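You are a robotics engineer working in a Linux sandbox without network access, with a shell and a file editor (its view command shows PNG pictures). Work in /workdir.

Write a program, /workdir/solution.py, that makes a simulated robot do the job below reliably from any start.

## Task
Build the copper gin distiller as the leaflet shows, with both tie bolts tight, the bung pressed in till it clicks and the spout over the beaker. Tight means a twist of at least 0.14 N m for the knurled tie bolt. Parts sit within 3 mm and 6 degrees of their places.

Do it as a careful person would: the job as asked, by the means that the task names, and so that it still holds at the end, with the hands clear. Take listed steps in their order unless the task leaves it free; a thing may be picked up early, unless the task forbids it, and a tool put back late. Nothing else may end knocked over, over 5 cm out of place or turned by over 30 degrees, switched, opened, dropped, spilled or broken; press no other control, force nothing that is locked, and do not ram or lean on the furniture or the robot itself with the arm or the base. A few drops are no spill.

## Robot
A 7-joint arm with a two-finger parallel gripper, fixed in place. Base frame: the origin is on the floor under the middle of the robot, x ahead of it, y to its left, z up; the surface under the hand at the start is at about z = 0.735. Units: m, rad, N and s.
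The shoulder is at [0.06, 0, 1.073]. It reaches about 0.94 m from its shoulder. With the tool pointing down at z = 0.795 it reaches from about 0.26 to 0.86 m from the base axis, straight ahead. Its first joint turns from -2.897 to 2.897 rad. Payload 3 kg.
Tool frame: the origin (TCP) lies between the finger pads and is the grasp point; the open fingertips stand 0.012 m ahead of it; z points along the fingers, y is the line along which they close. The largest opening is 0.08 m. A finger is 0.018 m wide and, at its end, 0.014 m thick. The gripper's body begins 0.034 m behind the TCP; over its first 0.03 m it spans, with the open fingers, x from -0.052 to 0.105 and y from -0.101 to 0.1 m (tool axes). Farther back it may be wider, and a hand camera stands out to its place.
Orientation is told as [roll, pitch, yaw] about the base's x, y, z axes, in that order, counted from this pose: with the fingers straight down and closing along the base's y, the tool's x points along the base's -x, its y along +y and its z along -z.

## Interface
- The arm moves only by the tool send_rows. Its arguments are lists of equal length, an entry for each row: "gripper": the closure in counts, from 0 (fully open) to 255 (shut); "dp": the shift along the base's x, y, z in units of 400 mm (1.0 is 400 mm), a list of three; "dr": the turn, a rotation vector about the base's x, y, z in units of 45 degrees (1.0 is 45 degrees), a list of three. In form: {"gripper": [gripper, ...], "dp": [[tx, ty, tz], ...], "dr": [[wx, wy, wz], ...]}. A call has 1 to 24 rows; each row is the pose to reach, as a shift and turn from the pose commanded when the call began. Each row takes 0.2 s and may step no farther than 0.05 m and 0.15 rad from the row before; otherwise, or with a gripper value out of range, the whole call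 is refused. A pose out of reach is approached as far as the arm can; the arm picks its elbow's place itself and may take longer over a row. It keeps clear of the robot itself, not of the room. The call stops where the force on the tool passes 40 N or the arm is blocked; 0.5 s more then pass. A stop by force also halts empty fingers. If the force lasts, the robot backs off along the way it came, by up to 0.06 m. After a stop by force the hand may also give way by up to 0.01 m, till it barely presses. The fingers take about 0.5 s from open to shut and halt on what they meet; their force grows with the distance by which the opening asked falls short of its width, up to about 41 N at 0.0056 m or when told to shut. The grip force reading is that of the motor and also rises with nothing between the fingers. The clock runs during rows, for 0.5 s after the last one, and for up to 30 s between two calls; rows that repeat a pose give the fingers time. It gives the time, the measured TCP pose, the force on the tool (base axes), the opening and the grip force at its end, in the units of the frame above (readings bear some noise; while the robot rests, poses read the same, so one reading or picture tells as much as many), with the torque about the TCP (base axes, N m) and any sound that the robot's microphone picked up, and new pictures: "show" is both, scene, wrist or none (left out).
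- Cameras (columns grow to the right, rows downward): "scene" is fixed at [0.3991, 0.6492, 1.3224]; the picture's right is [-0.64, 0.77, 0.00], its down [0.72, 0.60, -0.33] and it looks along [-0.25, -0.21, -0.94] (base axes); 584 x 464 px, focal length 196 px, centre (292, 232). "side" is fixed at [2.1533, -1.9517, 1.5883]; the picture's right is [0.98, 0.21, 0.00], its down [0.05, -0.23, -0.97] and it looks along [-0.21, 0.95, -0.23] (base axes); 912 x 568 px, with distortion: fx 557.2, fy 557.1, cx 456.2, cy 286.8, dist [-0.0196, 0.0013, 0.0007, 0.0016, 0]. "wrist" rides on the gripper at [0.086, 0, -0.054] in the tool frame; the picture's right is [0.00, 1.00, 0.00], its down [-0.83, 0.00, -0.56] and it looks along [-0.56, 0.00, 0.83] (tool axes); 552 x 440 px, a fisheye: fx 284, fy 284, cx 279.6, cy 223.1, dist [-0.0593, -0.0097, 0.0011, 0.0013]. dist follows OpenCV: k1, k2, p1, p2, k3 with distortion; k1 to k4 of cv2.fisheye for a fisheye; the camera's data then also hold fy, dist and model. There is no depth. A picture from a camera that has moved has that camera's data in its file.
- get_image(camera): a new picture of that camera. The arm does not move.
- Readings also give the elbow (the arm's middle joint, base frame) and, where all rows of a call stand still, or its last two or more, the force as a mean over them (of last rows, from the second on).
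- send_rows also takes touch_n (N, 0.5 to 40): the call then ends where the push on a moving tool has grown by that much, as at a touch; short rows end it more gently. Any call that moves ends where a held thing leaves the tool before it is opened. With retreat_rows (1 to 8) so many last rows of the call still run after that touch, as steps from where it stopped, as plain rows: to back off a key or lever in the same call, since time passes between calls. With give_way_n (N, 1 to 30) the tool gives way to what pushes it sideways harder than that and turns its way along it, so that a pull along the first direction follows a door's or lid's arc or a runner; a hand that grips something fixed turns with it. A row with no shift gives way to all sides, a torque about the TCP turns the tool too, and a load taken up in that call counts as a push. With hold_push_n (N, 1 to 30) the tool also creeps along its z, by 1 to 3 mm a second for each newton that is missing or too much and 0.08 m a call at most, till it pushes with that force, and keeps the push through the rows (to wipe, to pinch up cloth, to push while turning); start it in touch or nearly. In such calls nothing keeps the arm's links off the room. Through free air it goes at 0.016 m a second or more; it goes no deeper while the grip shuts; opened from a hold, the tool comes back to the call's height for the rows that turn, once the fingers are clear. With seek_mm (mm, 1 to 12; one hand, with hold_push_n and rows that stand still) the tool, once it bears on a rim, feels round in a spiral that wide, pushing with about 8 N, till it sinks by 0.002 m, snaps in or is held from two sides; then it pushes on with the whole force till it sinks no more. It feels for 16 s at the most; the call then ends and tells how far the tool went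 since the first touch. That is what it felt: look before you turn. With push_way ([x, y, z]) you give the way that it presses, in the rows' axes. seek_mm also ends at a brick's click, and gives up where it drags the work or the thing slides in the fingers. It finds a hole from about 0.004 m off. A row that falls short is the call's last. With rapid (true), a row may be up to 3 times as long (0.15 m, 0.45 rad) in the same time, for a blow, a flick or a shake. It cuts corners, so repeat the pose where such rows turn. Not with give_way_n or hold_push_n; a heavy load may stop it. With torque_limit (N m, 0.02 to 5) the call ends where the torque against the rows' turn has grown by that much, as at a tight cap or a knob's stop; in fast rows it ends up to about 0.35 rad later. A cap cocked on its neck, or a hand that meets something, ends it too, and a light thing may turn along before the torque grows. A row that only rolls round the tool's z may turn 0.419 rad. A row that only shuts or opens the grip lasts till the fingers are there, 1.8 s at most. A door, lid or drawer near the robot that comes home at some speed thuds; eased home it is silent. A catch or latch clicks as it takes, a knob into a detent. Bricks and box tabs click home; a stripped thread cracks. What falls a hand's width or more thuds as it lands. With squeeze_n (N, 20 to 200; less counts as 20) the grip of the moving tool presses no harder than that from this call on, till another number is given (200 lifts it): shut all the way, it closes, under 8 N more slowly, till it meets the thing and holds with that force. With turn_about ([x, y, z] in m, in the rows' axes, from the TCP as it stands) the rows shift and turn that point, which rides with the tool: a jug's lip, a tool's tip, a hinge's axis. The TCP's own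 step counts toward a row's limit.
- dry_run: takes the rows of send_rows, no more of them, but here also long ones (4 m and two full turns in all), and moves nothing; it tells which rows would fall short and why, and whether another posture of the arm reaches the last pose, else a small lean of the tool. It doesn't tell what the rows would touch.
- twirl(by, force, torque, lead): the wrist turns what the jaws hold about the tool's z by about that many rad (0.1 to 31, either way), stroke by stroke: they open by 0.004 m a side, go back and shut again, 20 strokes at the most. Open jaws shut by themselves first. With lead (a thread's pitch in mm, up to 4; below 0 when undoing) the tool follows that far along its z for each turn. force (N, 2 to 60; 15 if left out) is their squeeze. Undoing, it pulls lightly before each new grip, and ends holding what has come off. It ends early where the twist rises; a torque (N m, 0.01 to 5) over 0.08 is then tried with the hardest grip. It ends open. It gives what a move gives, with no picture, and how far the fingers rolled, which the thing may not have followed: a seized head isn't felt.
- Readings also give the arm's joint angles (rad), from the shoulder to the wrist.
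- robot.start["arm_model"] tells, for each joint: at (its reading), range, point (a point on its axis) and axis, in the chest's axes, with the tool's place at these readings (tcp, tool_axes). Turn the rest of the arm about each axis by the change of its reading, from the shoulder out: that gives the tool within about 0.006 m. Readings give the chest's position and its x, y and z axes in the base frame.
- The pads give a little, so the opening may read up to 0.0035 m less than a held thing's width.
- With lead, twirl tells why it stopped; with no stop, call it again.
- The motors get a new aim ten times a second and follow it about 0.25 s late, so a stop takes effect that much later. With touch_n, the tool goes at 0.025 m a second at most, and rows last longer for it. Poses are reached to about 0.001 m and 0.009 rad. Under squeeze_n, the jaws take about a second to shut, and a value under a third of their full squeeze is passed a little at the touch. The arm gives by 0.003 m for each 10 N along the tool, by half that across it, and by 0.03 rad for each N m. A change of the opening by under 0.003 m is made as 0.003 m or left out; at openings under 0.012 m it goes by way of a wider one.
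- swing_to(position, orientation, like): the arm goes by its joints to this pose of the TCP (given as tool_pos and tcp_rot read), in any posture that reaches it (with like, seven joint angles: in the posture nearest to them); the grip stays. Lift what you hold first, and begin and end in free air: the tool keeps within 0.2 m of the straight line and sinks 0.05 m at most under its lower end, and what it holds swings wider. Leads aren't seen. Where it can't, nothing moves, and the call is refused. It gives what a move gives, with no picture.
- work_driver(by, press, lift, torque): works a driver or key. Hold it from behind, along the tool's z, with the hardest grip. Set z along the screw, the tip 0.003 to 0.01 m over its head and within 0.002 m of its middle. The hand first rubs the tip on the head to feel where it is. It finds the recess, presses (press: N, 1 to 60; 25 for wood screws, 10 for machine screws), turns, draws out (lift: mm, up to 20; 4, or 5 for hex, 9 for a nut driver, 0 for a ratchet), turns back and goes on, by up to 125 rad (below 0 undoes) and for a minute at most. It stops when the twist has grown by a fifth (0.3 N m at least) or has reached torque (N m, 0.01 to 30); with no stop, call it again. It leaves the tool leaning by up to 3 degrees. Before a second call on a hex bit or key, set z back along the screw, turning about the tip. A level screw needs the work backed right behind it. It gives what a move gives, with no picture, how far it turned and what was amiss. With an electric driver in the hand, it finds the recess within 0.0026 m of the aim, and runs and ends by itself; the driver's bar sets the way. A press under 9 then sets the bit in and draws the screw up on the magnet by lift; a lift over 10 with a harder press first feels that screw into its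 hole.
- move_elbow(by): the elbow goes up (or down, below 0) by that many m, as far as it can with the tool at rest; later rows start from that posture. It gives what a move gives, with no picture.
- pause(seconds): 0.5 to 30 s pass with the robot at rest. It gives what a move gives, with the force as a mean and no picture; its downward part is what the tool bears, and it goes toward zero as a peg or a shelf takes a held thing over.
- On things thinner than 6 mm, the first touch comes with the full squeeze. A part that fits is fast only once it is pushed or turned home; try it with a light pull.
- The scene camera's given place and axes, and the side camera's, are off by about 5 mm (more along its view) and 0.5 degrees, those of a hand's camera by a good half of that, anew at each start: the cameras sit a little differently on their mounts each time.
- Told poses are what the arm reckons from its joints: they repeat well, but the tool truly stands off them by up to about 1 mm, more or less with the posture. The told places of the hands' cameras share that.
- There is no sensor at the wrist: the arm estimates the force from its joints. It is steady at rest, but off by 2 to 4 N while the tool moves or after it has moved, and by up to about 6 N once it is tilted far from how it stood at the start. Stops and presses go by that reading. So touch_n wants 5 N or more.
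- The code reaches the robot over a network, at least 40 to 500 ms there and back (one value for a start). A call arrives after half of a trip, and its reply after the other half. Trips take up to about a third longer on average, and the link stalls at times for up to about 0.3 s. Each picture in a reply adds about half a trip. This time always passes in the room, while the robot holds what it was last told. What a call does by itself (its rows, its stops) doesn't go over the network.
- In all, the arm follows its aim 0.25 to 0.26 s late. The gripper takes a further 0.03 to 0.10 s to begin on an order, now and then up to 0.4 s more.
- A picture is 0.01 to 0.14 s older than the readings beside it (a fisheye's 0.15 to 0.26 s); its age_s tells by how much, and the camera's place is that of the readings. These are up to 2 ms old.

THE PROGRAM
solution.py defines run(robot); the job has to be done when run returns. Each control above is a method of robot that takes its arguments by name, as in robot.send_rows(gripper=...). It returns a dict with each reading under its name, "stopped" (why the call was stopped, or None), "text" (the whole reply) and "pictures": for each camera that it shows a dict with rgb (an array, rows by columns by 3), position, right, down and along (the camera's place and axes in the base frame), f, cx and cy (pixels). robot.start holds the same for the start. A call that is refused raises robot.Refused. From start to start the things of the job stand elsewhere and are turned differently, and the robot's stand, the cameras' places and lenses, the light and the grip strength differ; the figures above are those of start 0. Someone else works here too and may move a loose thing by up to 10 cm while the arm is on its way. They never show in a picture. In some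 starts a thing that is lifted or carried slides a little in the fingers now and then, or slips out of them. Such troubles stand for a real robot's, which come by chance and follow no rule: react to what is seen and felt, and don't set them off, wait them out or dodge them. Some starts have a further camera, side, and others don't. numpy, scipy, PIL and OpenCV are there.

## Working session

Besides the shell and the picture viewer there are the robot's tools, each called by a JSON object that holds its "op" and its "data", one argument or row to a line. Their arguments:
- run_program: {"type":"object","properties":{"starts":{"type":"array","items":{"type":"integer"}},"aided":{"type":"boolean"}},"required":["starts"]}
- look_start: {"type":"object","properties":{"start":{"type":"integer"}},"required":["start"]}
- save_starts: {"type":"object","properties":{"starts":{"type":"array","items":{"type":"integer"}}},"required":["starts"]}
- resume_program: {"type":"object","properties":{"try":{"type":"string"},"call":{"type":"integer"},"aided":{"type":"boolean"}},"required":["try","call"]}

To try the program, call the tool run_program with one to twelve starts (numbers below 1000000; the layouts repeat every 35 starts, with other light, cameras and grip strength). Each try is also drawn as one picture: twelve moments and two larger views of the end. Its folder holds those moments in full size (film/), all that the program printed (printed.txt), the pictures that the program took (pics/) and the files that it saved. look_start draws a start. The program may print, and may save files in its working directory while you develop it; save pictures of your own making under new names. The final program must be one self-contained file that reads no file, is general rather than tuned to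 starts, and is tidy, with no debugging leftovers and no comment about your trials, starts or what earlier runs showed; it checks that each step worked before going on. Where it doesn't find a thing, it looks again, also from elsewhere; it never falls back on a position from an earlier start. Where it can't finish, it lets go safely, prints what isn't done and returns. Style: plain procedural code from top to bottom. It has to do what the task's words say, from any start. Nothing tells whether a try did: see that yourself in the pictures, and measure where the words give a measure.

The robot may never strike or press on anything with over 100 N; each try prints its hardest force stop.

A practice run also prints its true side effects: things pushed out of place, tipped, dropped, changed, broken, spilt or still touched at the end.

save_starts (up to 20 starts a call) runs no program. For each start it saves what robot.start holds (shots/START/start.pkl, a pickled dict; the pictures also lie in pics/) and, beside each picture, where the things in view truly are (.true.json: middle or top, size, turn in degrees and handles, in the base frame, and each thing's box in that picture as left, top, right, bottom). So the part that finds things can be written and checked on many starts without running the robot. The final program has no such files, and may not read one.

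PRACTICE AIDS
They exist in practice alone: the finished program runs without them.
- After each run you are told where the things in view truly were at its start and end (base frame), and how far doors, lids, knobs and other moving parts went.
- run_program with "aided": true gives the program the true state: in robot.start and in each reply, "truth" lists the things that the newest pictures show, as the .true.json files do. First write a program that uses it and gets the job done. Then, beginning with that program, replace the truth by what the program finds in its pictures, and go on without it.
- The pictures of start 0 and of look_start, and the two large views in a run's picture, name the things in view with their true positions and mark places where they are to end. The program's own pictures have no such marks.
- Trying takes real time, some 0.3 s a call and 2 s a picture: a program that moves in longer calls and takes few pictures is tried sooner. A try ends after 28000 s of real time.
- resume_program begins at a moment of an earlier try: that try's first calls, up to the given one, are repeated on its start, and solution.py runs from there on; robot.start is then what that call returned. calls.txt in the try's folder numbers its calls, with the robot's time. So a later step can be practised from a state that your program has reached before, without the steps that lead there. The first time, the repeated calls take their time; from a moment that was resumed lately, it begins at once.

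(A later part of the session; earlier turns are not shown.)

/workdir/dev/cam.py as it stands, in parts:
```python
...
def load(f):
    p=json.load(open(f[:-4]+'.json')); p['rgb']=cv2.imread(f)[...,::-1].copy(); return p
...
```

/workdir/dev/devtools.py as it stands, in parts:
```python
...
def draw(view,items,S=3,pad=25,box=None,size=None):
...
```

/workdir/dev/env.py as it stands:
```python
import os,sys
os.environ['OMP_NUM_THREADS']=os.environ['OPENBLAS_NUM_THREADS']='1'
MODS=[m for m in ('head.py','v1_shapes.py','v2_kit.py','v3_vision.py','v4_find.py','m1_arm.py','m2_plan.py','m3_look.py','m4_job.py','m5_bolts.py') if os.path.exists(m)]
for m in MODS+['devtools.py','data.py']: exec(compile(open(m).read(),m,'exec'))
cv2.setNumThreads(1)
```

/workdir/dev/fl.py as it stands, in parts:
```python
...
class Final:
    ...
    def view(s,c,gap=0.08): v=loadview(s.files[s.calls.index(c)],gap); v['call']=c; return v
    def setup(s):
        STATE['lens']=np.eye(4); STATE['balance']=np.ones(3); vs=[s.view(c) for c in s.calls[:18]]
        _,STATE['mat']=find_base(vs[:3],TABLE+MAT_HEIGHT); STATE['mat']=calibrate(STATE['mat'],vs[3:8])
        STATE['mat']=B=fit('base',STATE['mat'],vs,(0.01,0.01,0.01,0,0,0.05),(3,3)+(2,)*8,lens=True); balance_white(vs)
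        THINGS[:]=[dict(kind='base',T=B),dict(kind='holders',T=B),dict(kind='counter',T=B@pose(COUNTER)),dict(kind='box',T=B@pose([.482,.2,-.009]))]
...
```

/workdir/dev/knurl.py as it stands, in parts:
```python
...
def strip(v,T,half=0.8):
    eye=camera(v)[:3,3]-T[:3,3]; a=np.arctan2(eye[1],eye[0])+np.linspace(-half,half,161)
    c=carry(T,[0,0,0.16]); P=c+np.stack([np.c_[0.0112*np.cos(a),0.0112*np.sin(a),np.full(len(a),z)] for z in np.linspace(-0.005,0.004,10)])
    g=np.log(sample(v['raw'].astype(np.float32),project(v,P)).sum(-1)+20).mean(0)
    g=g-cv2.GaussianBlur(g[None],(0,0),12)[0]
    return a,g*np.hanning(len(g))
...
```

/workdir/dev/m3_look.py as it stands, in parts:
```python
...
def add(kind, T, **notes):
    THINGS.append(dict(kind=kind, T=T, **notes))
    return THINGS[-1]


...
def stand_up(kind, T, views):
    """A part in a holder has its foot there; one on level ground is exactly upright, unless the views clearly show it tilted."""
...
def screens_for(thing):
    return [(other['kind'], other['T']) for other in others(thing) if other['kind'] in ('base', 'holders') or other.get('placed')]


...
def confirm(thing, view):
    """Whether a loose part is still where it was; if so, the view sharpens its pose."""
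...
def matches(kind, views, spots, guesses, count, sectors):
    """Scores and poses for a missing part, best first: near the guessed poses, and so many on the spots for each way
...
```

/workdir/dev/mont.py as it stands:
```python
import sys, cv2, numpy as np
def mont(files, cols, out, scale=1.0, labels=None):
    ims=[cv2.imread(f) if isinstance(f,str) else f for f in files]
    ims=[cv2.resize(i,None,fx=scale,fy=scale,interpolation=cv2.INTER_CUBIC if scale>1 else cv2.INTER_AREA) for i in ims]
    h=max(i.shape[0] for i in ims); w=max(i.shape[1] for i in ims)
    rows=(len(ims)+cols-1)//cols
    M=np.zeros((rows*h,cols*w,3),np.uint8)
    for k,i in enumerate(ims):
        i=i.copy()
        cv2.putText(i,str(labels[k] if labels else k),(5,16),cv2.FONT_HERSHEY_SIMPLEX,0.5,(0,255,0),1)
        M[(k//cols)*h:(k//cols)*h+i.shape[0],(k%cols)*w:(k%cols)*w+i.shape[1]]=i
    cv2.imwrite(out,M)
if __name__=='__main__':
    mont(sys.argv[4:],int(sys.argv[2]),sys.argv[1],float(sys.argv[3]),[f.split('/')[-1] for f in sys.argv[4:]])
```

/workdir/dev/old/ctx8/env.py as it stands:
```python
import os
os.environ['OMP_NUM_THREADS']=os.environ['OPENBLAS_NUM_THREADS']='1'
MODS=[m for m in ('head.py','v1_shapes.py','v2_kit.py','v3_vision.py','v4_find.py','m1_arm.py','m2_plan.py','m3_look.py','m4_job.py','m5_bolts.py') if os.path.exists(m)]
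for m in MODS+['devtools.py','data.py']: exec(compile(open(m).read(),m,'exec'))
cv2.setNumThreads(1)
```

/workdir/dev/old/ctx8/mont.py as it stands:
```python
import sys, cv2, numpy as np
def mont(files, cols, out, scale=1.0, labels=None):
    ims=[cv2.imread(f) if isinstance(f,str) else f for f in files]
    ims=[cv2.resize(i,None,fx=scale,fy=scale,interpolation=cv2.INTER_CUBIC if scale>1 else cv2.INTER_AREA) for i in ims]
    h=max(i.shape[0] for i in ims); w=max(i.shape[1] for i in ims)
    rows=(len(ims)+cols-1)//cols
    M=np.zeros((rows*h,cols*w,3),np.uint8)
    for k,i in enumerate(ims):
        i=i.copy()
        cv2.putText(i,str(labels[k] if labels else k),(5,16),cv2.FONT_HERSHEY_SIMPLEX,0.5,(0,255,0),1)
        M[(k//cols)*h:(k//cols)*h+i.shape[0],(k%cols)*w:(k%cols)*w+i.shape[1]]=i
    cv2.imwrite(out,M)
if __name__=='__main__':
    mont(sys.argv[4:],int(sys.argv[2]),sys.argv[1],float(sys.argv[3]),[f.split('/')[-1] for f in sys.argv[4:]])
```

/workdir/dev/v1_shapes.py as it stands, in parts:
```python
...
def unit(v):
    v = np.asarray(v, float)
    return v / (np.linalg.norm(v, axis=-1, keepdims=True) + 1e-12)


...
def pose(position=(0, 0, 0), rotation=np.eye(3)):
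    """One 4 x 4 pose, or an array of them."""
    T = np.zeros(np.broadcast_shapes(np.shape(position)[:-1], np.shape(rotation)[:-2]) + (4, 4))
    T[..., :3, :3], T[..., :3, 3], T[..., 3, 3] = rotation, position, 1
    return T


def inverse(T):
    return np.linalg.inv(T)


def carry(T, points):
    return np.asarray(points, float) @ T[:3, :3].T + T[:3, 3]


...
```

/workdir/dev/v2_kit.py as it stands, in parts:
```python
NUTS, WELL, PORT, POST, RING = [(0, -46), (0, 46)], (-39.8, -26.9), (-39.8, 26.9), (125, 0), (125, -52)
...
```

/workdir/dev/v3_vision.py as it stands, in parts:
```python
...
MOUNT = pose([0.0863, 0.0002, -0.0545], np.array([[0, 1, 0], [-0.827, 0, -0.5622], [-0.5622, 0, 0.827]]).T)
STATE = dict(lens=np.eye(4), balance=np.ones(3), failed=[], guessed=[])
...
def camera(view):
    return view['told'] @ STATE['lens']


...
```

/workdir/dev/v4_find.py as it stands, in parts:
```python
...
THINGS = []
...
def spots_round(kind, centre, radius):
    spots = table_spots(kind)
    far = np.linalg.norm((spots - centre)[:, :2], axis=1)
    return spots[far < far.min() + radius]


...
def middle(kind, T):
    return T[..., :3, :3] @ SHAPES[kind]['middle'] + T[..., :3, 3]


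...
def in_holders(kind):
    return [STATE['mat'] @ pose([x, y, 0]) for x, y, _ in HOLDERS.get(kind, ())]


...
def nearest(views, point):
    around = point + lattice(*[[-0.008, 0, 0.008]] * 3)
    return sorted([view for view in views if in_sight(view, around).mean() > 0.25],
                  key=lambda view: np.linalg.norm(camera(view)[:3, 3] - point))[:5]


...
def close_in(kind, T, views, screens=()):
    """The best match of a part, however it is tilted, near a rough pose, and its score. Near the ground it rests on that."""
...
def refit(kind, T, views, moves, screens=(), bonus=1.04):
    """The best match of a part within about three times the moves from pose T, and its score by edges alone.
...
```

View /workdir/dev/m1.png

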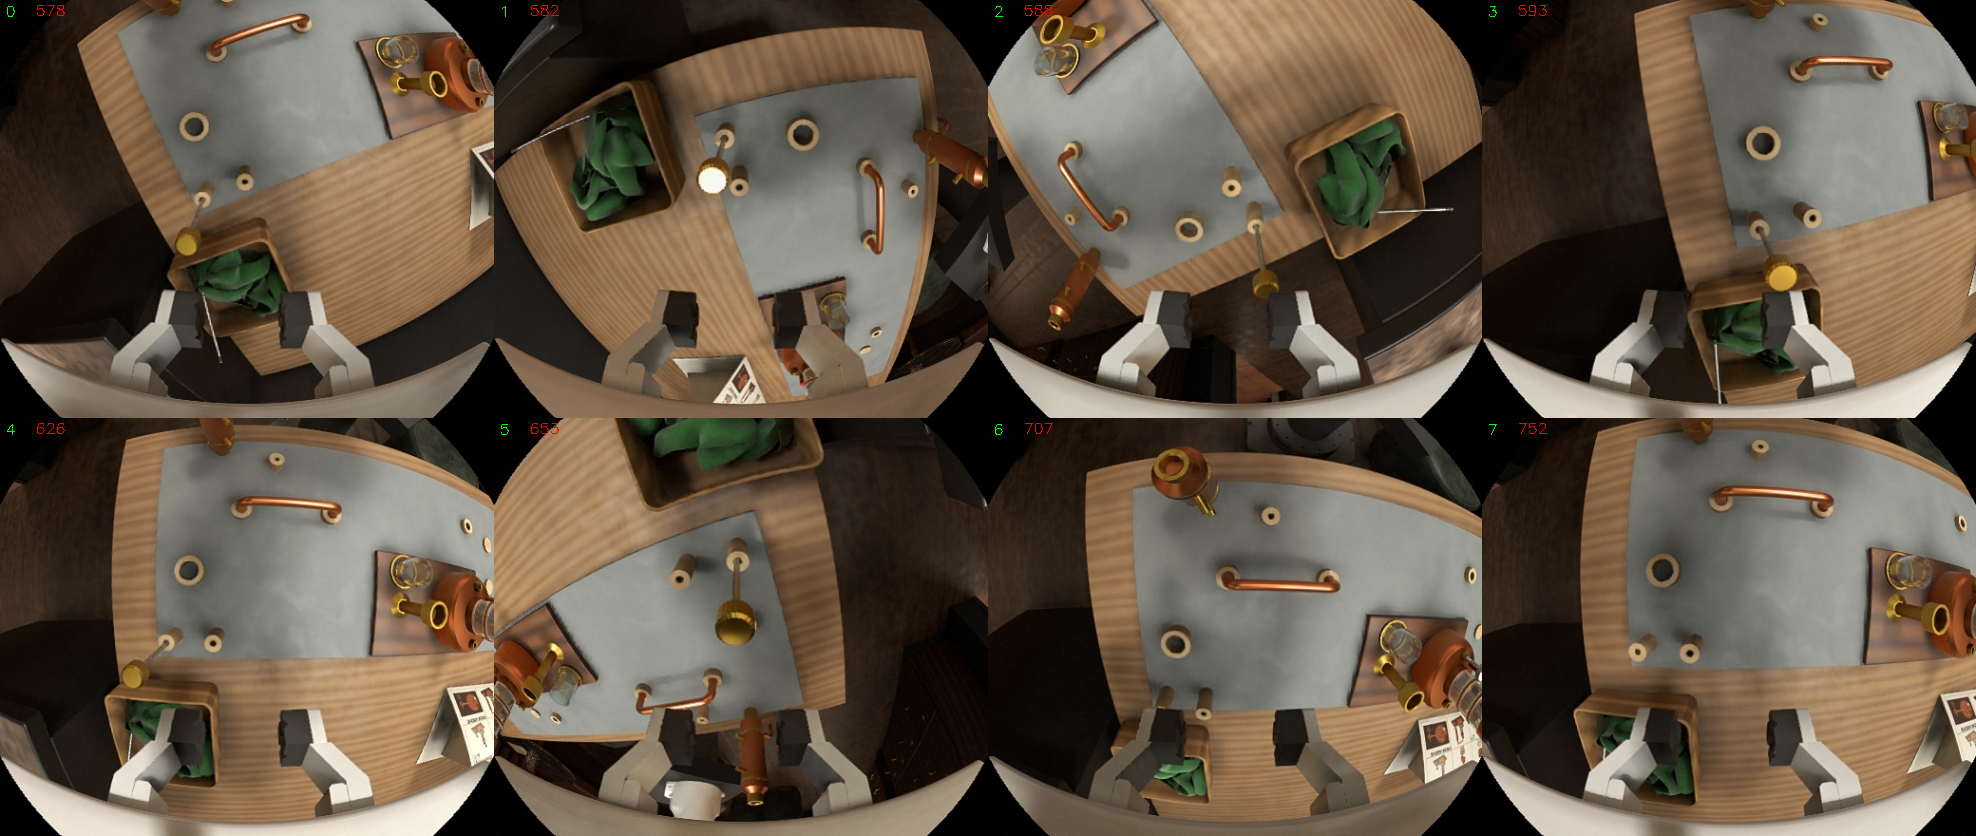

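```bash
cd /workdir/runs; for d in 02[0134678]_start* 03[12]_start*; do n=$(grep -a -h "slipped" $d/printed.txt 2>/dev/null | awk '{print $2}' | tr '\n' ' '); l=$(grep -a -h "LOST" $d/log.txt 2>/dev/null | awk '{print $5}' | tr '\n' ' '); echo -n "$d: ${n:-$l}| "; done; echo; cd ../dev; python - <<'E'
import cv2,numpy as np
from mont import mont
ims=[cv2.resize(cv2.imread(f'../runs/032_start{s}/film.png')[600:1000,40:1240],None,fx=.75,fy=.75,interpolation=cv2.INTER_AREA) for s in (63,41,42,35,48)]
mont(ims,2,'m1.png')
E
cat knurl.py
```

```text
020_start1: | 020_start10: glass chamber basket basket | 020_start11: beaker head condenser pipe | 020_start2: | 020_start21: plate | 020_start3: cap head pipe | 021_start1: bolt | 021_start10: plate plate glass basket bolt bolt | 021_start2: bung condenser | 021_start21: | 021_start4: thermometer head pipe | 021_start9: beaker | 023_start12: beaker beaker glass pipe | 023_start14: | 023_start15: plate | 023_start16: | 023_start17: | 023_start18: | 024_start13: | 024_start19: | 024_start20: | 024_start22: | 024_start23: | 024_start8: | 026_start22: | 027_start24: | 027_start25: plate | 027_start26: | 027_start27: | 027_start28: chamber | 027_start29: head | 028_start43: | 028_start65: plate plate bolt bolt | 028_start66: plate plate | 028_start67: | 028_start68: | 028_start69: condenser | 031_start80: | 031_start86: | 031_start87: | 031_start91: | 031_start92: | 031_start93: | 032_start35: | 032_start41: | 032_start42: | 032_start48: cap glass chamber | 032_start54: bolt bolt | 032_start63: condenser | 
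exec(open('env.py').read())
def strip(v,T,half=0.8):
    eye=camera(v)[:3,3]-T[:3,3]; a=np.arctan2(eye[1],eye[0])+np.linspace(-half,half,161)
    c=carry(T,[0,0,0.16]); P=c+np.stack([np.c_[0.0112*np.cos(a),0.0112*np.sin(a),np.full(len(a),z)] for z in np.linspace(-0.005,0.004,10)])
    g=np.log(sample(v['raw'].astype(np.float32),project(v,P)).sum(-1)+20).mean(0)
    g=g-cv2.GaussianBlur(g[None],(0,0),12)[0]
    return a,g*np.hanning(len(g))
if __name__=='__main__':
    r=Run(sys.argv[1]); r0=Run('024_start22'); r.load([x for x in r0.rec+r.rec if x['tag']=='state'][-1])
    bolts=[t for t in built() if t['kind']=='bolt']; Ns=np.arange(8,50); tot=0; rows=[]
    for f in sorted(glob.glob(r.dir+'/pics/*_wrist.png'),key=lambda f:int(f.split('/')[-1].split('_')[0])):
        v=loadview(f,0.035); tcp=(v['told']@inverse(MOUNT))[:3,3]
        k=np.argmin([np.linalg.norm((b['T'][:3,3]-tcp)[:2]) for b in bolts])
        T=refit('knob',bolts[k]['T'],[v],np.diag([0.001,0.001,0.0002,0,0,0]))[1]
        a,g=strip(v,T); F=np.exp(-1j*np.outer(Ns,a))@g; tot=tot+abs(F); rows.append((k,F))
    print(dict(zip(Ns.tolist(),tot.round(0).astype(int).tolist())))
    for N in map(int,sys.argv[2:]):
        print(N,*[f"{k}:{np.degrees(np.angle(F[N-8])):.0f}({abs(F[N-8]):.1f})"+' |'*(i%4==3) for i,(k,F) in enumerate(rows)])
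```

View /workdir/dev/m1.png

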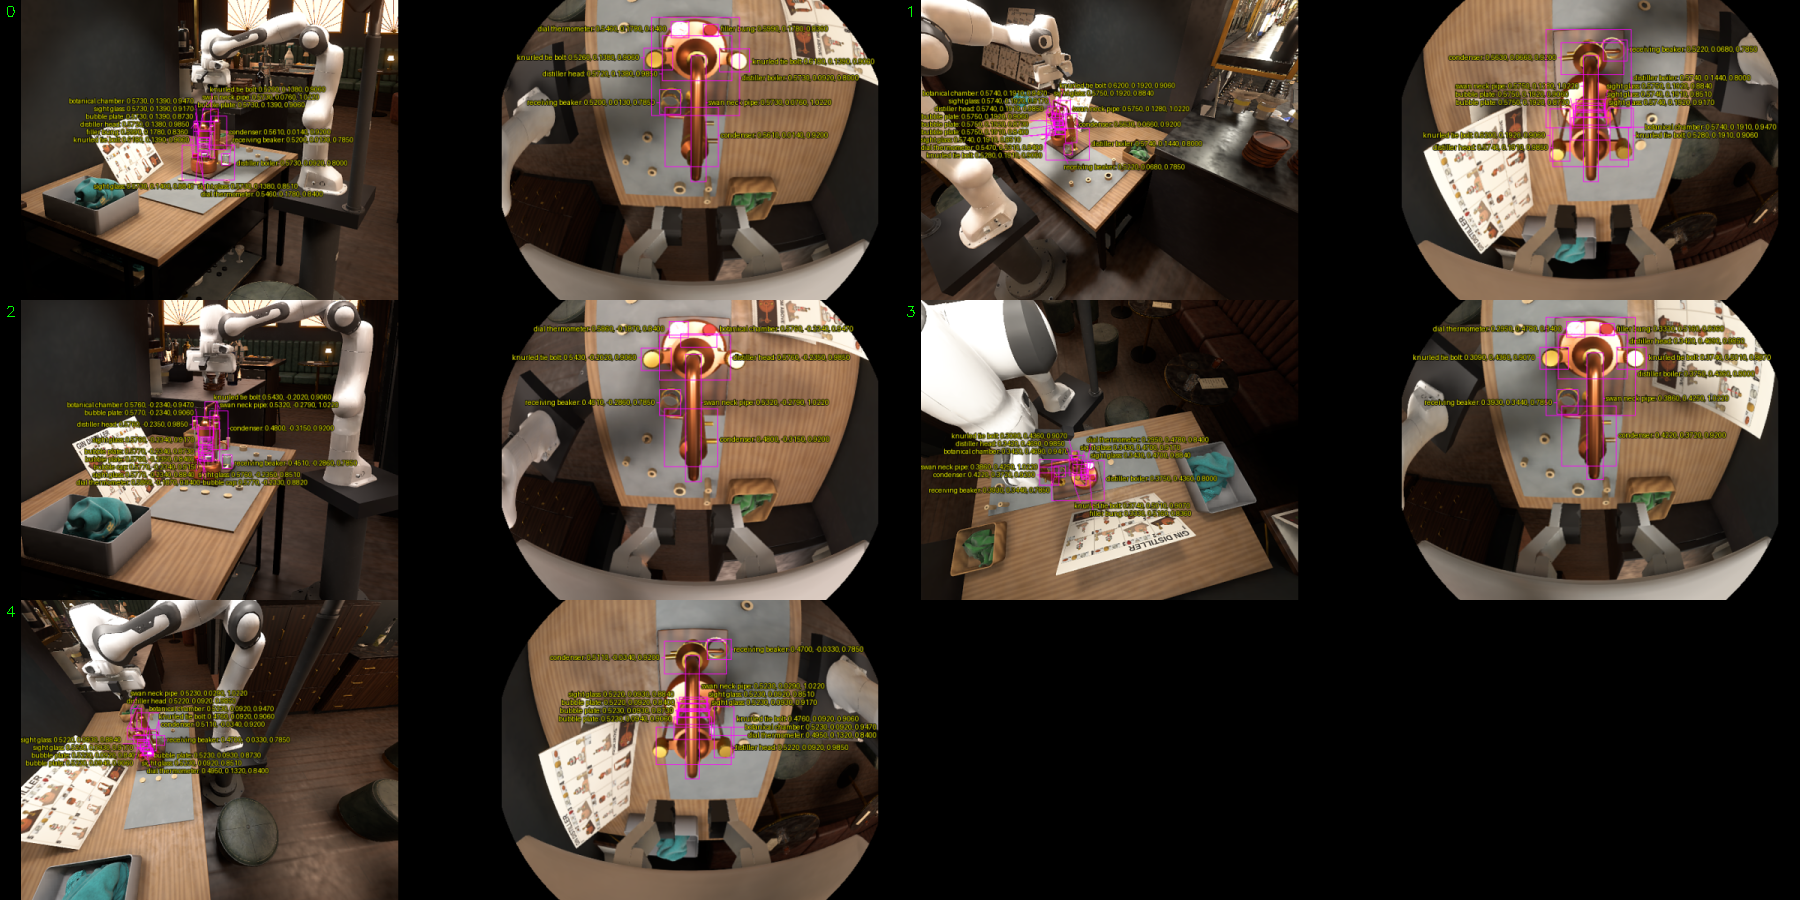

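```bash
cd /workdir/dev; cat x8.py; for d in ../runs/029_start*; do echo "== $d"; grep -a -E "DROP|LOST|left the tool|DONE bolt|FAILED|GRIP bolt|grip bolt|PINCH bolt|set down|bolt short|nudged" $d/log.txt | cut -c1-110 | awk '{$2="";print}' | sed 's/REPORT //' | tr '\n' '|' | cut -c1-2600; echo; done
```

```text
_put=put; _DROPS=[0]
class _Done(Exception): pass
def put(robot,thing,step):
    if step['on'][0]['kind']=='sheath': 
        r=_put(robot,thing,step); _say('TO HOLDER',r); return r
    _say('RECOVERED' if _DROPS[0] else 'FIRST',_DROPS[0])
    if _DROPS[0]==3 or _N[0]>380: raise _Done()
    _DROPS[0]+=1; g=np.random.default_rng(_N[0]+_S[0]); goal=tool_at(thing,step,step['depth']+0.025)
    for k in range(60):
        share=[0,g.uniform(0.1,0.35),g.uniform(0.35,0.7)][(_DROPS[0]+_S[0])%3]; T=STATE['tool'].copy()
        T[:2,3]+=share*(goal-T)[:2,3]+g.normal(size=2)*0.015; T[2,3]+=g.uniform(0.02,0.17); q,c=postures(T[None])
        if c[0]<3 and room_at(q,thing)[0]>0.026 and travel(robot,T,thing): break
    _say('TEST DROP',_inbase(STATE['tool']@thing['hold'])); set_jaws(robot,thing['width']+0.004,4)
    return False
_take=take
def take(*a):
    if _N[0]>480: raise _Done()
    return _take(*a)
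def _run(robot):
    learn_arm(robot.start); note(robot.start); STATE['grip']=0; survey(robot)
    try:
        for k in range(3):
            n=_DROPS[0]; do_step(robot,'bolt','base',(0,-46,77),152,8.5)
            if n==_DROPS[0]: break
    except _Done: _say('harness done'); set_down(robot,[t for t in THINGS if t['kind']=='bolt' and 'hold' in t][-1]) if 0 else 0
== ../runs/029_start13
[115  grip bolt 0.0 lean 0 w22 1.4s|[115  grip bolt 0.0 lean 0 w22 1.3s|[130  TEST DROP [164.3, -23.4, 169.6] tilt 1.6|[132  LOST bolt [163.8, -24.2, 169.7] tilt 1.7|[161  GRIP bolt 6.7 lean 75 w22 3.4s|[184  bolt short 0.0488 True|[188  bolt short 0.0487 True|[192  bolt short 0.0485 True|[196  bolt short 0.0482 True|[200  bolt short 0.0489 True|[204  bolt short 0.0497 True|[208  bolt short 0.0492 True|[212  bolt short 0.0492 True|[216  bolt short 0.0493 True|[220  bolt short 0.0494 True|[224  bolt short 0.0494 True|[228  bolt short 0.049 True|[232  bolt short 0.0492 True|[236  bolt short 0.0491 True|[247  set down bolt True [-273.7, -61.8, -0.0] tilt 40.2|[276  GRIP bolt 7.4 lean 75 w22 3.3s|[298  bolt short 0.0177 False|[327  grip bolt 0.0 lean 0 w22 1.3s|[343  TEST DROP [447.0, 92.3, 225.4] tilt 0.7|[345  LOST bolt [447.1, 92.2, 225.4] tilt 0.7|[433  grip bolt 2.1 lean -20 w22 0.9s|[439  TAKE FAILED|[511  grip bolt 0.0 lean 0 w22 1.3s|

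== ../runs/029_start19
[89  grip bolt 0.0 lean 0 w22 1.3s|[89  grip bolt 0.0 lean 0 w22 1.7s|[103  TEST DROP [177.2, -21.6, 192.5] tilt 1.5|[105  LOST bolt [177.4, -21.7, 192.4] tilt 1.5|[135  grip bolt 4.5 lean 75 w22 2.6s|[160  bolt short 0.0189 False|[189  grip bolt 0.0 lean 0 w22 1.2s|[201  TEST DROP [444.3, 36.5, 131.0] tilt 0.4|[203  LOST bolt [445.1, 35.7, 130.8] tilt 0.4|[234  GRIP bolt 15.9 lean 110 w22 0.9s|[254  bolt short 0.0184 False|[283  grip bolt 0.0 lean 0 w22 1.5s|[295  TEST DROP [307.7, 18.1, 92.7] tilt 1.8|[297  LOST bolt [307.7, 18.1, 92.7] tilt 1.8|[329  GRIP bolt inf lean 170 w22 0.8s|[329  PINCH bolt inf w6 0.5s [-0.5, 1.1, 110.2] 59|[329  PINCH bolt inf w6 0.4s [-0.5, 1.1, 110.2] 59|[329  PINCH bolt 8.6 w22 3.2s [-0.4, -1.1, 155.0] 35|[329  PINCH bolt inf w6 0.4s [-0.5, 1.1, 110.2] 59|[329  PINCH bolt inf w6 0.4s [-0.5, 1.1, 110.2] 59|[329  PINCH bolt inf w6 0.4s [-0.5, 1.1, 110.2] 59|[329  PINCH bolt inf w6 0.4s [-0.5, 1.1, 110.2] 59|[336  TAKE FAILED|[364  GRIP bolt inf lean 170 w22 0.6s|[364  PINCH bolt inf w6 0.5s [-0.5, 1.1, 110.2] 59|[364  PINCH bolt inf w6 0.6s [-0.5, 1.1, 110.2] 59|[364  PINCH bolt 8.6 w22 4.6s [-0.4, -1.1, 155.0] 35|[364  PINCH bolt inf w6 0.6s [-0.5, 1.1, 110.2] 59|[364  PINCH bolt inf w6 0.5s [-0.5, 1.1, 110.2] 59|[364  PINCH bolt inf w6 0.5s [-0.5, 1.1, 110.2] 59|[364  PINCH bolt inf w6 0.4s [-0.5, 1.1, 110.2] 59|[383  set down head True [155.5, -160.3, 0.9] tilt 0.2|[411  GRIP bolt inf lean 170 w22 0.5s|[411  PINCH bolt inf w6 0.4s [-0.5, 1.1, 110.2] 59|[411  PINCH bolt inf w6 0.3s [-0.5, 1.1, 110.2] 59|[411  PINCH bolt 8.6 w22 3.1s [-0.4, -1.1, 155.0] 35|[411  PINCH bolt inf w6 0.4s [-0.5, 1.1, 110.2] 59|[411  PINCH bolt 18.0 w16 0.4s [20.1, 3.9, 160.1] 45|[411  PINCH bolt inf w6 0.4s [-0.5, 1.1, 110.2] 59|[430  set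 down chamber True [260.2, -55.0, 1.0] tilt 0.1|[460  GRIP bolt inf lean 170 w22 0.4s|[460  PINCH bolt 18.0 w16 0.4s [20.1, 3.9, 160.1] 45|[478  set down bolt True [315.7, -157.8, 12.9] tilt 88.8|[507  grip bolt 4.6 lean 75 w22 3.0s|

== ../runs/029_start22
[60  grip bolt 0.0 lean 0 w22 2.0s|[60  grip bolt 0.0 lean 0 w22 1.8s|[73  TEST DROP [308.8, -8.2, 83.8] tilt 1.8|[75  LOST bolt [308.8, -8.2, 84.0] tilt 1.8|[104  GRIP bolt inf lean 170 w22 0.7s|[104  PINCH bolt inf w16 0.5s [9.8, -2.2, 160.1] 55|[104  PINCH bolt 8.7 w22 5.4s [1.1, 0.4, 155.0] 35|[104  PINCH bolt 16.3 w16 0.6s [10.9, 15.3, 161.2] 1|[104  PINCH bolt 19.4 w16 0.6s [11.4, 7.8, 161.3] 15|[104  PINCH bolt 14.2 w16 0.7s [-8.3, 16.6, 161.0] 35|[121  set down chamber True [15.1, -159.0, 0.2] tilt 0.2|[149  GRIP bolt inf lean 170 w22 1.1s|[149  PINCH bolt 14.2 w16 0.8s [-8.3, 16.6, 161.0] 35|[169  set down bolt True [317.8, -163.5, 3.5] tilt 84.5|[200  GRIP bolt 6.1 lean 75 w22 3.5s|[221  bolt short 0.019 False|[249  grip bolt 0.0 lean 0 w22 1.4s|[262  TEST DROP [467.8, 34.4, 129.7] tilt 1.7|[264  LOST bolt [467.8, 34.4, 129.6] tilt 1.7|[292  GRIP bolt inf lean 170 w22 1.2s|[292  PINCH bolt 11.7 w6 0.4s [0.0, 2.0, 127.1] 20|[311  set down bolt True [320.5, -88.5, 0.4] tilt 73.0|[341  GRIP bolt inf lean 170 w22 0.5s|[341  PINCH bolt 10.7 w6 0.5s [-0.0, 6.0, 115.1] 1|[359  set down bolt True [318.4, -91.2, 2.0] tilt 80.5|[389  GRIP bolt inf lean 170 w22 0.6s|[389  PINCH bolt 11.9 w6 0.7s [-0.0, 10.0, 115.4] 1|[407  set down bolt True [318.0, -92.5, 2.2] tilt 80.6|[437  GRIP bolt inf lean 170 w22 0.9s|[437  PINCH bolt 11.6 w6 0.7s [-0.0, 10.0, 115.5] 1|[455  set down bolt True [317.8, -94.1, 1.7] tilt 80.8|[485  GRIP bolt inf lean 170 w22 0.7s|[485  PINCH bolt 11.9 w6 0.6s [-0.0, 10.0, 115.4] 1|

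== ../runs/029_start30
[92  grip bolt 0.0 lean 0 w22 2.0s|[92  grip bolt 0.0 lean 0 w22 1.9s|[108  TEST DROP [363.0, 11.3, 113.2] tilt 1.4|[110  LOST bolt [363.0, 11.3, 113.3] tilt 1.4|[140  GRIP bolt 5.4 lean 75 w22 2.9s|[164  bolt short 0.0184 False|[193  grip bolt 0.0 lean 0 w22 1.3s|[210  TEST DROP [229.0, 30.5, 140.6] tilt 1.5|[212  LOST bolt [229.0, 30.6, 140.5] tilt 1.5|[243  GRIP bolt 11.7 lean -90 w22 1.9s|[263  bolt short 0.0461 True|[267  bolt short 0.0463 True|[272  bolt short 0.0184 False|[304  grip bolt 0.0 lean 0 w22 1.3s|[319  TEST DROP [466.9, 23.0, 127.7] tilt 1.2|[321  LOST bolt [466.9, 23.0, 127.7] tilt 1.2|[352  GRIP bolt inf lean 170 w22 0.6s|[352  PINCH bolt inf w6 0.4s [-0.6, 1.1, 110.2] 59|[352  PINCH bolt 16.1 w6 0.4s [0.1, 8.6, 109.6] 35|[352  PINCH bolt 8.7 w22 6.6s [0.8, 0.4, 162.0] 35|[352  PINCH bolt inf w6 0.4s [-0.6, 1.1, 110.2] 59|[374  set down condenser True [-226.0, -49.9, 1.8] tilt 0.2|[402  GRIP bolt inf lean 170 w22 0.5s|[402  PINCH bolt 16.1 w6 0.4s [0.1, 8.6, 109.6] 35|[424  set down bolt True [437.6, -91.2, 7.5] tilt 66.6|[452  GRIP bolt 5.1 lean 75 w22 3.1s|[472  bolt short 0.0182 False|[502  grip bolt 0.0 lean 0 w22 1.2s|

== ../runs/029_start5
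[147  grip bolt 0.0 lean 0 w22 1.5s|[147  grip bolt 0.0 lean 0 w22 1.4s|[164  TEST DROP [438.1, 20.9, 220.4] tilt 0.9|[166  LOST bolt [436.6, 20.7, 220.4] tilt 0.9|[200  GRIP bolt 5.2 lean 75 w22 2.8s|[222  bolt short 0.05 True|[226  bolt short 0.05 True|[230  bolt short 0.0497 True|[234  bolt short 0.0497 True|[238  bolt short 0.0495 True|[242  bolt short 0.0493 True|[246  bolt short 0.0493 True|[250  bolt short 0.0493 True|[254  bolt short 0.0492 True|[258  bolt short 0.0491 True|[263  bolt short 0.019 False|[292  grip bolt 0.0 lean -10 w22 1.2s|[311  bolt short 0.0501 True|[315  bolt short 0.05 True|[319  bolt short 0.0502 True|[324  bolt short 0.0184 False|[351  grip bolt 0.0 lean 0 w22 1.3s|[366  TEST DROP [384.0, 33.0, 226.0] tilt 1.7|[368  LOST bolt [384.0, 33.0, 226.0] tilt 1.7|[450  grip bolt 0.0 lean 0 w22 1.3s|

== ../runs/029_start8
[60  grip bolt 0.0 lean 0 w22 1.3s|[60  grip bolt 0.0 lean 0 w22 1.2s|[77  TEST DROP [391.9, 39.5, 146.3] tilt 1.4|[79  LOST bolt [391.9, 39.5, 146.3] tilt 1.4|[109  GRIP bolt inf lean 170 w22 0.5s|[109  PINCH bolt 14.3 w16 0.4s [4.5, 15.5, 159.8] 35|[129  set down bolt True [-222.8, -197.8, 21.7] tilt 91.3|[157  GRIP bolt 6.5 lean 75 w22 4.2s|[180  bolt short 0.0487 True|[185  bolt short 0.0191 False|[213  grip bolt 0.0 lean 0 w22 1.2s|[226  TEST DROP [298.1, 29.2, 162.6] tilt 1.1|[228  LOST bolt [298.1, 29.2, 162.4] tilt 1.1|[258  GRIP bolt inf lean 170 w22 0.6s|[258  PINCH bolt inf w6 0.4s [0.0, 1.2, 119.1] 55|[258  PINCH bolt 8.7 w22 9.0s [0.3, 0.8, 156.4] 35|[258  PINCH bolt inf w6 0.4s [0.0, 1.2, 119.1] 55|[258  PINCH bolt inf w6 0.3s [0.0, 1.2, 119.1] 55|[258  PINCH bolt inf w6 0.3s [0.0, 1.2, 119.1] 55|[258  PINCH bolt inf w6 0.4s [0.0, 1.2, 119.1] 55|[277  set down bolt True [294.4, -82.2, -0.1] tilt 19.3|[306  GRIP bolt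 inf lean 170 w22 0.6s|[306  PINCH bolt inf w6 0.4s [0.0, 1.2, 119.1] 55|[306  PINCH bolt inf w6 0.4s [0.0, 1.2, 119.1] 55|[306  PINCH bolt inf w6 0.3s [0.0, 1.2, 119.1] 55|[306  PINCH bolt inf w6 0.3s [0.0, 1.2, 119.1] 55|[306  PINCH bolt 9.6 w6 0.9s [-0.0, 2.0, 120.9] 1|[306  PINCH bolt inf w6 0.4s [0.0, 1.2, 119.1] 55|[314  TAKE FAILED|[340  GRIP bolt inf lean 170 w22 0.5s|[340  PINCH bolt inf w6 0.4s [0.0, 1.2, 119.1] 55|[340  PINCH bolt inf w6 0.4s [0.0, 1.2, 119.1] 55|[340  PINCH bolt inf w6 0.3s [0.0, 1.2, 119.1] 55|[340  PINCH bolt inf w6 0.4s [0.0, 1.2, 119.1] 55|[340  PINCH bolt 9.8 w6 0.6s [-0.0, 6.0, 115.2] 1|[340  PINCH bolt inf w6 0.3s [0.0, 1.2, 119.1] 55|[363  set down bolt True [-156.9, -86.6, 0.9] tilt 76.3|[392  GRIP bolt inf lean 170 w22 0.6s|[392  PINCH bolt inf w6 0.4s [0.0, 1.2, 119.1] 55|[392  PINCH bolt inf w6 0.3s [0.0, 1.2, 119.1] 55|[392  PINCH bolt inf w6 0.4s [0.0, 1.2, 119.1] 55|[392  PINCH bolt inf w6 0.4s [0.0, 1.2, 119.1] 55|[413  set down head True [331.1, -55.1, 0.6] tilt 0.2|[442  GRIP bolt inf lean 170 w22 0.4s|[442  PINCH bolt inf w6 0.3s [0.0, 1.2, 119.1] 55|[442  PINCH bolt inf w6 0.3s [0.0, 1.2, 119.1] 55|[442  PINCH bolt inf w6 0.3s [0.0, 1.2, 119.1] 55|[442  PINCH bolt inf w6 0.3s [0.0, 1.2, 119.1] 55|[458  set down head True [331.1, -53.6, 0.9] tilt 0.1|[486  GRIP bolt inf lean 170 w22 0.5s|[486  PINCH bolt inf w6 0.3s [0.0, 1.2, 119.1] 55|[486  PINCH bolt inf w6 0.3s [0.0, 1.2, 119.1] 55|[486  PINCH bolt inf w6 0.3s [0.0, 1.2, 119.1] 55|[486  PINCH bolt inf w6 0.3s [0.0, 1.2, 119.1] 55|
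```

```bash
cd /workdir/dev; cat > tmp.py <<'E'
exec(open('fl.py').read())
F=Final('032_start54'); th,st=pickle.load(open('s54.pkl','rb')); THINGS[:]=th; STATE.update(st)
def ib(T): E=inverse(STATE['mat'])@T; return np.round(E[:3,3]*1000,1).tolist(), round(float(np.degrees(np.arccos(min(1,E[2,2])))),1)
vs=[F.view(c) for c in (544,549,555)]
v=vs[0]; C=camera(v); d=C[:3,:3]@unit([0,-0.15,1]); p=C[:3,3]+d*(STATE['mat'][2,3]+0.005-C[2,3])/d[2]
found=matches('bolt',vs,spots_round('bolt',p,0.02),[],2,4); print([(round(s,2),ib(T)) for s,T in found[:2]])
thing=add('bolt',found[0][1],views=vs); ims=[]
for c in (559,562):
    v=F.view(c,0.033); print(confirm(thing,v),thing['score'],ib(thing['T'])); ims.append(draw(v,[('bolt',thing['T'])],box=(130,130,430,440),S=2))
tool=v['told']@inverse(MOUNT); h=inverse(tool)@thing['T']; print('tool lean',np.degrees(np.arcsin(tool[2,:2])),'knob ends in tool',(carry(h,[[0,0,.152],[0,0,.168]])*1000).round(1))
mont(ims,2,'m1.png')
for c in (529,578):
    v=F.view(c); C=camera(v); d=C[:3,:3]@unit([0,-0.15,1]); print(c,carry(inverse(STATE['mat']),C[:3,3]+d*(STATE['mat'][2,3]-C[2,3])/d[2]))
E
python tmp.py; sed -n 517,529p ../runs/032_start54/calls.txt | tr '\n' ';'
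```

```text
[(np.float64(0.37), ([264.7, 65.0, 1.4], 90.0)), (np.float64(0.17), ([271.9, 92.6, 19.9], 96.2))]
True 0.5106858037099323 ([264.0, 63.1, 2.0], 90.5)
True 0.4894486512649382 ([263.9, 62.9, 0.1], 89.7)
tool lean [14.08989739 -9.90479051] knob ends in tool [[-13.1  -0.7   6.6]
 [  2.4  -0.7  10.5]]
529 [0.2457242  0.05882979 0.        ]
578 [0.3980256  0.05104117 0.        ]
517 919.2 s get_image;518 920.8 s send_rows;519 922.1 s send_rows;520 924.4 s send_rows;521 925.5 s send_rows;522 927.9 s send_rows;523 928.9 s send_rows;524 929.9 s send_rows;525 931.7 s send_rows;526 934.7 s send_rows;527 937.1 s send_rows;528 938.5 s send_rows;529 938.6 s get_image;
```

```bash
cd /workdir/dev; cat > kn2.py <<'E'
"""kn2.py RUN...: knurl phase (deg of one knurl pitch = 16 deg of turn) before/after each tightening round"""
exec(open('fl.py').read())
exec(open('knurl.py').read().split('\n',1)[1].split("if __name__")[0])
for run in sys.argv[1:]:
    F=Final(run); F.setup(); L=[l.split() for l in open(F.dir+'/calls.txt')]; tw=[int(l[0]) for l in L if l[-1]=='twirl']; t={int(l[0]):float(l[1]) for l in L}
    groups=np.split(tw,np.flatnonzero(np.diff(tw)>2)+1); row={0:[],1:[]}
    for g in groups:
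        if len(g)!=5: continue
        cs=[c for c in F.calls if c<g[0]][-2:]+[c for c in F.calls if c>g[-1]][:2]; vs=[F.view(c,0.035) for c in cs]
        k=int(carry(inverse(STATE['mat']),(vs[0]['told']@inverse(MOUNT))[:3,3])[1]>0); ph=[]; zs=[]
        for pair in (vs[:2],vs[2:]):
            T=refit('knob',STATE['mat']@pose([0,NUTS[k][1]/1000,0.0785]),pair,np.diag([0.001,0.001,0.0015,0,0,0]))[1]; zs.append((T[2,3]-STATE['mat'][2,3])*1000)
            for v in pair: a,gr=strip(v,T); ph.append(np.exp(-22j*a)@gr)
        d=ph[2]*np.conj(ph[0])+ph[3]*np.conj(ph[1])
        row[k].append(f"z {zs[0]:.1f}>{zs[1]:.1f} dphi {np.degrees(np.angle(d)):.0f} dur {[round(t[c]-t[c-1],1) for c in g]}")
    for k in row: print(run,k,' | '.join(row[k]),flush=True)
E
python kn2.py 032_start35 032_start63 032_start41 > a.txt & python kn2.py 032_start42 032_start48 > b.txt; wait; cat a.txt b.txt; sed -n 473,486p ../runs/032_start54/calls.txt | tr '\n' ';'
cat > tmp.py <<'E'
exec(open('fl.py').read())
F=Final('032_start54'); th,st=pickle.load(open('s54.pkl','rb')); THINGS[:]=th; STATE.update(st)
def ib(T): E=inverse(STATE['mat'])@T; return np.round(carry(E,[0,0,.16])*1000,1).tolist(), round(float(np.degrees(np.arccos(min(1,E[2,2])))),1)
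ims=[]
for name,cs in (('survey',F.calls[3:18]),('after',(498,502,507))):
    vs=[F.view(c) for c in cs]; s,T=close_in('bolt',in_holders('bolt')[0],vs,screens_for(None)); near=nearest(vs,middle('bolt',T)); T=stand_up('bolt',T,near); print(name,s,ib(T))
    thing=dict(kind='bolt',T=T,views=near)
    for c in ((475,478) if name=='survey' else (514,517)):
        v=F.view(c,0.033); print(' ',c,confirm(thing,v),thing['score'],ib(thing['T']),'tcp',(carry(inverse(STATE['mat']),(v['told']@inverse(MOUNT))[:3,3])*1000).round(1)); ims.append(draw(v,[('bolt',thing['T'])],box=(160,60,400,400),S=1.8))
mont(ims,4,'m1.png')
E
python tmp.py
```

```text
032_start35 0 z 80.8>80.1 dphi -74 dur [7.8, 7.7, 7.8, 7.6, 7.6] | z 79.5>78.7 dphi -98 dur [7.4, 6.9, 7.2, 7.2, 7.6] | z 78.7>78.3 dphi 86 dur [7.2, 15.3, 12.2, 12.3, 12.1] | z 78.4>78.6 dphi -12 dur [11.9, 11.9, 11.9, 11.5, 12.0]
032_start35 1 z 80.9>79.7 dphi -136 dur [7.6, 7.6, 7.5, 7.7, 7.6] | z 79.9>78.8 dphi -77 dur [6.9, 7.0, 7.0, 6.9, 7.3] | z 78.8>78.5 dphi 44 dur [9.9, 11.8, 12.5, 13.4, 11.4]
032_start63 0 z 79.5>78.2 dphi 101 dur [6.9, 7.2, 7.1, 6.8, 14.4] | z 78.6>78.0 dphi -12 dur [19.1, 14.5, 12.7, 11.7, 11.7] | z 78.1>78.1 dphi 74 dur [11.5, 12.4, 11.9, 11.9, 12.2]
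032_start63 1 z 79.2>78.5 dphi -64 dur [6.9, 6.9, 7.1, 16.5, 11.7] | z 78.6>78.1 dphi -12 dur [9.3, 16.0, 13.0, 12.3, 11.4] | z 78.3>78.1 dphi 39 dur [12.7, 13.1, 12.8, 11.4, 11.3]
032_start41 0 z 79.1>78.0 dphi -110 dur [7.0, 6.7, 7.0, 6.7, 7.1] | z 78.3>78.1 dphi 120 dur [8.4, 9.4, 7.2, 11.5, 11.8]
032_start41 1 z 80.3>79.3 dphi -111 dur [7.6, 7.3, 7.3, 7.2, 7.2] | z 79.4>78.3 dphi -132 dur [6.9, 6.8, 6.7, 7.0, 7.5] | z 78.4>77.9 dphi -93 dur [7.2, 8.3, 8.1, 11.8, 12.0] | z 77.9>78.1 dphi -57 dur [7.3, 17.0, 7.8, 11.4, 7.5]
032_start42 0 z 79.0>78.2 dphi 55 dur [6.9, 6.8, 7.5, 11.7, 11.3] | z 78.7>78.5 dphi -94 dur [14.4, 11.6, 16.2, 11.5, 11.4]
032_start42 1 z 79.5>78.5 dphi 61 dur [6.6, 6.9, 6.6, 11.6, 12.1] | z 78.4>78.6 dphi 99 dur [15.0, 11.9, 12.5, 11.5, 11.4]
032_start48 0 z 80.3>79.0 dphi -95 dur [7.3, 7.3, 7.3, 7.4, 7.4] | z 79.1>78.2 dphi -133 dur [7.0, 6.7, 6.7, 6.8, 6.8] | z 78.1>77.7 dphi -31 dur [7.0, 7.3, 8.5, 11.9, 11.8] | z 77.6>77.6 dphi -115 dur [17.5, 14.9, 7.7, 12.9, 11.5]
032_start48 1 z 79.4>78.2 dphi -100 dur [7.1, 6.7, 7.0, 6.9, 7.0] | z 78.3>77.8 dphi -8 dur [7.0, 7.3, 8.9, 11.7, 11.9] | z 77.7>77.7 dphi -39 dur [11.6, 17.0, 11.9, 11.8, 11.2]
473 819.8 s send_rows;474 821.0 s send_rows;475 821.1 s get_image;476 822.8 s send_rows;477 824.8 s send_rows;478 824.9 s get_image;479 826.9 s send_rows;480 828.5 s send_rows;481 829.5 s send_rows;482 830.9 s send_rows;483 833.5 s send_rows;484 834.7 s send_rows;485 834.8 s get_image;486 837.5 s send_rows;survey 0.5914693447850451 ([397.4, 51.6, 159.2], 1.3)
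  475 True 0.6650248188606501 ([397.4, 51.7, 159.0], 1.3) tcp [395.7  53.  238.6]
  478 True 0.579560043784113 ([397.3, 51.5, 159.5], 1.3) tcp [396.9  52.  168.8]
after 0.5397418964192916 ([398.0, 53.7, 158.9], 1.8)
  514 True 0.6309209260750559 ([398.0, 53.9, 158.9], 1.9) tcp [396.8  56.  238. ]
  517 True 0.6122189607114139 ([397.9, 54.1, 159.3], 1.9) tcp [398.   54.6 169. ]
```

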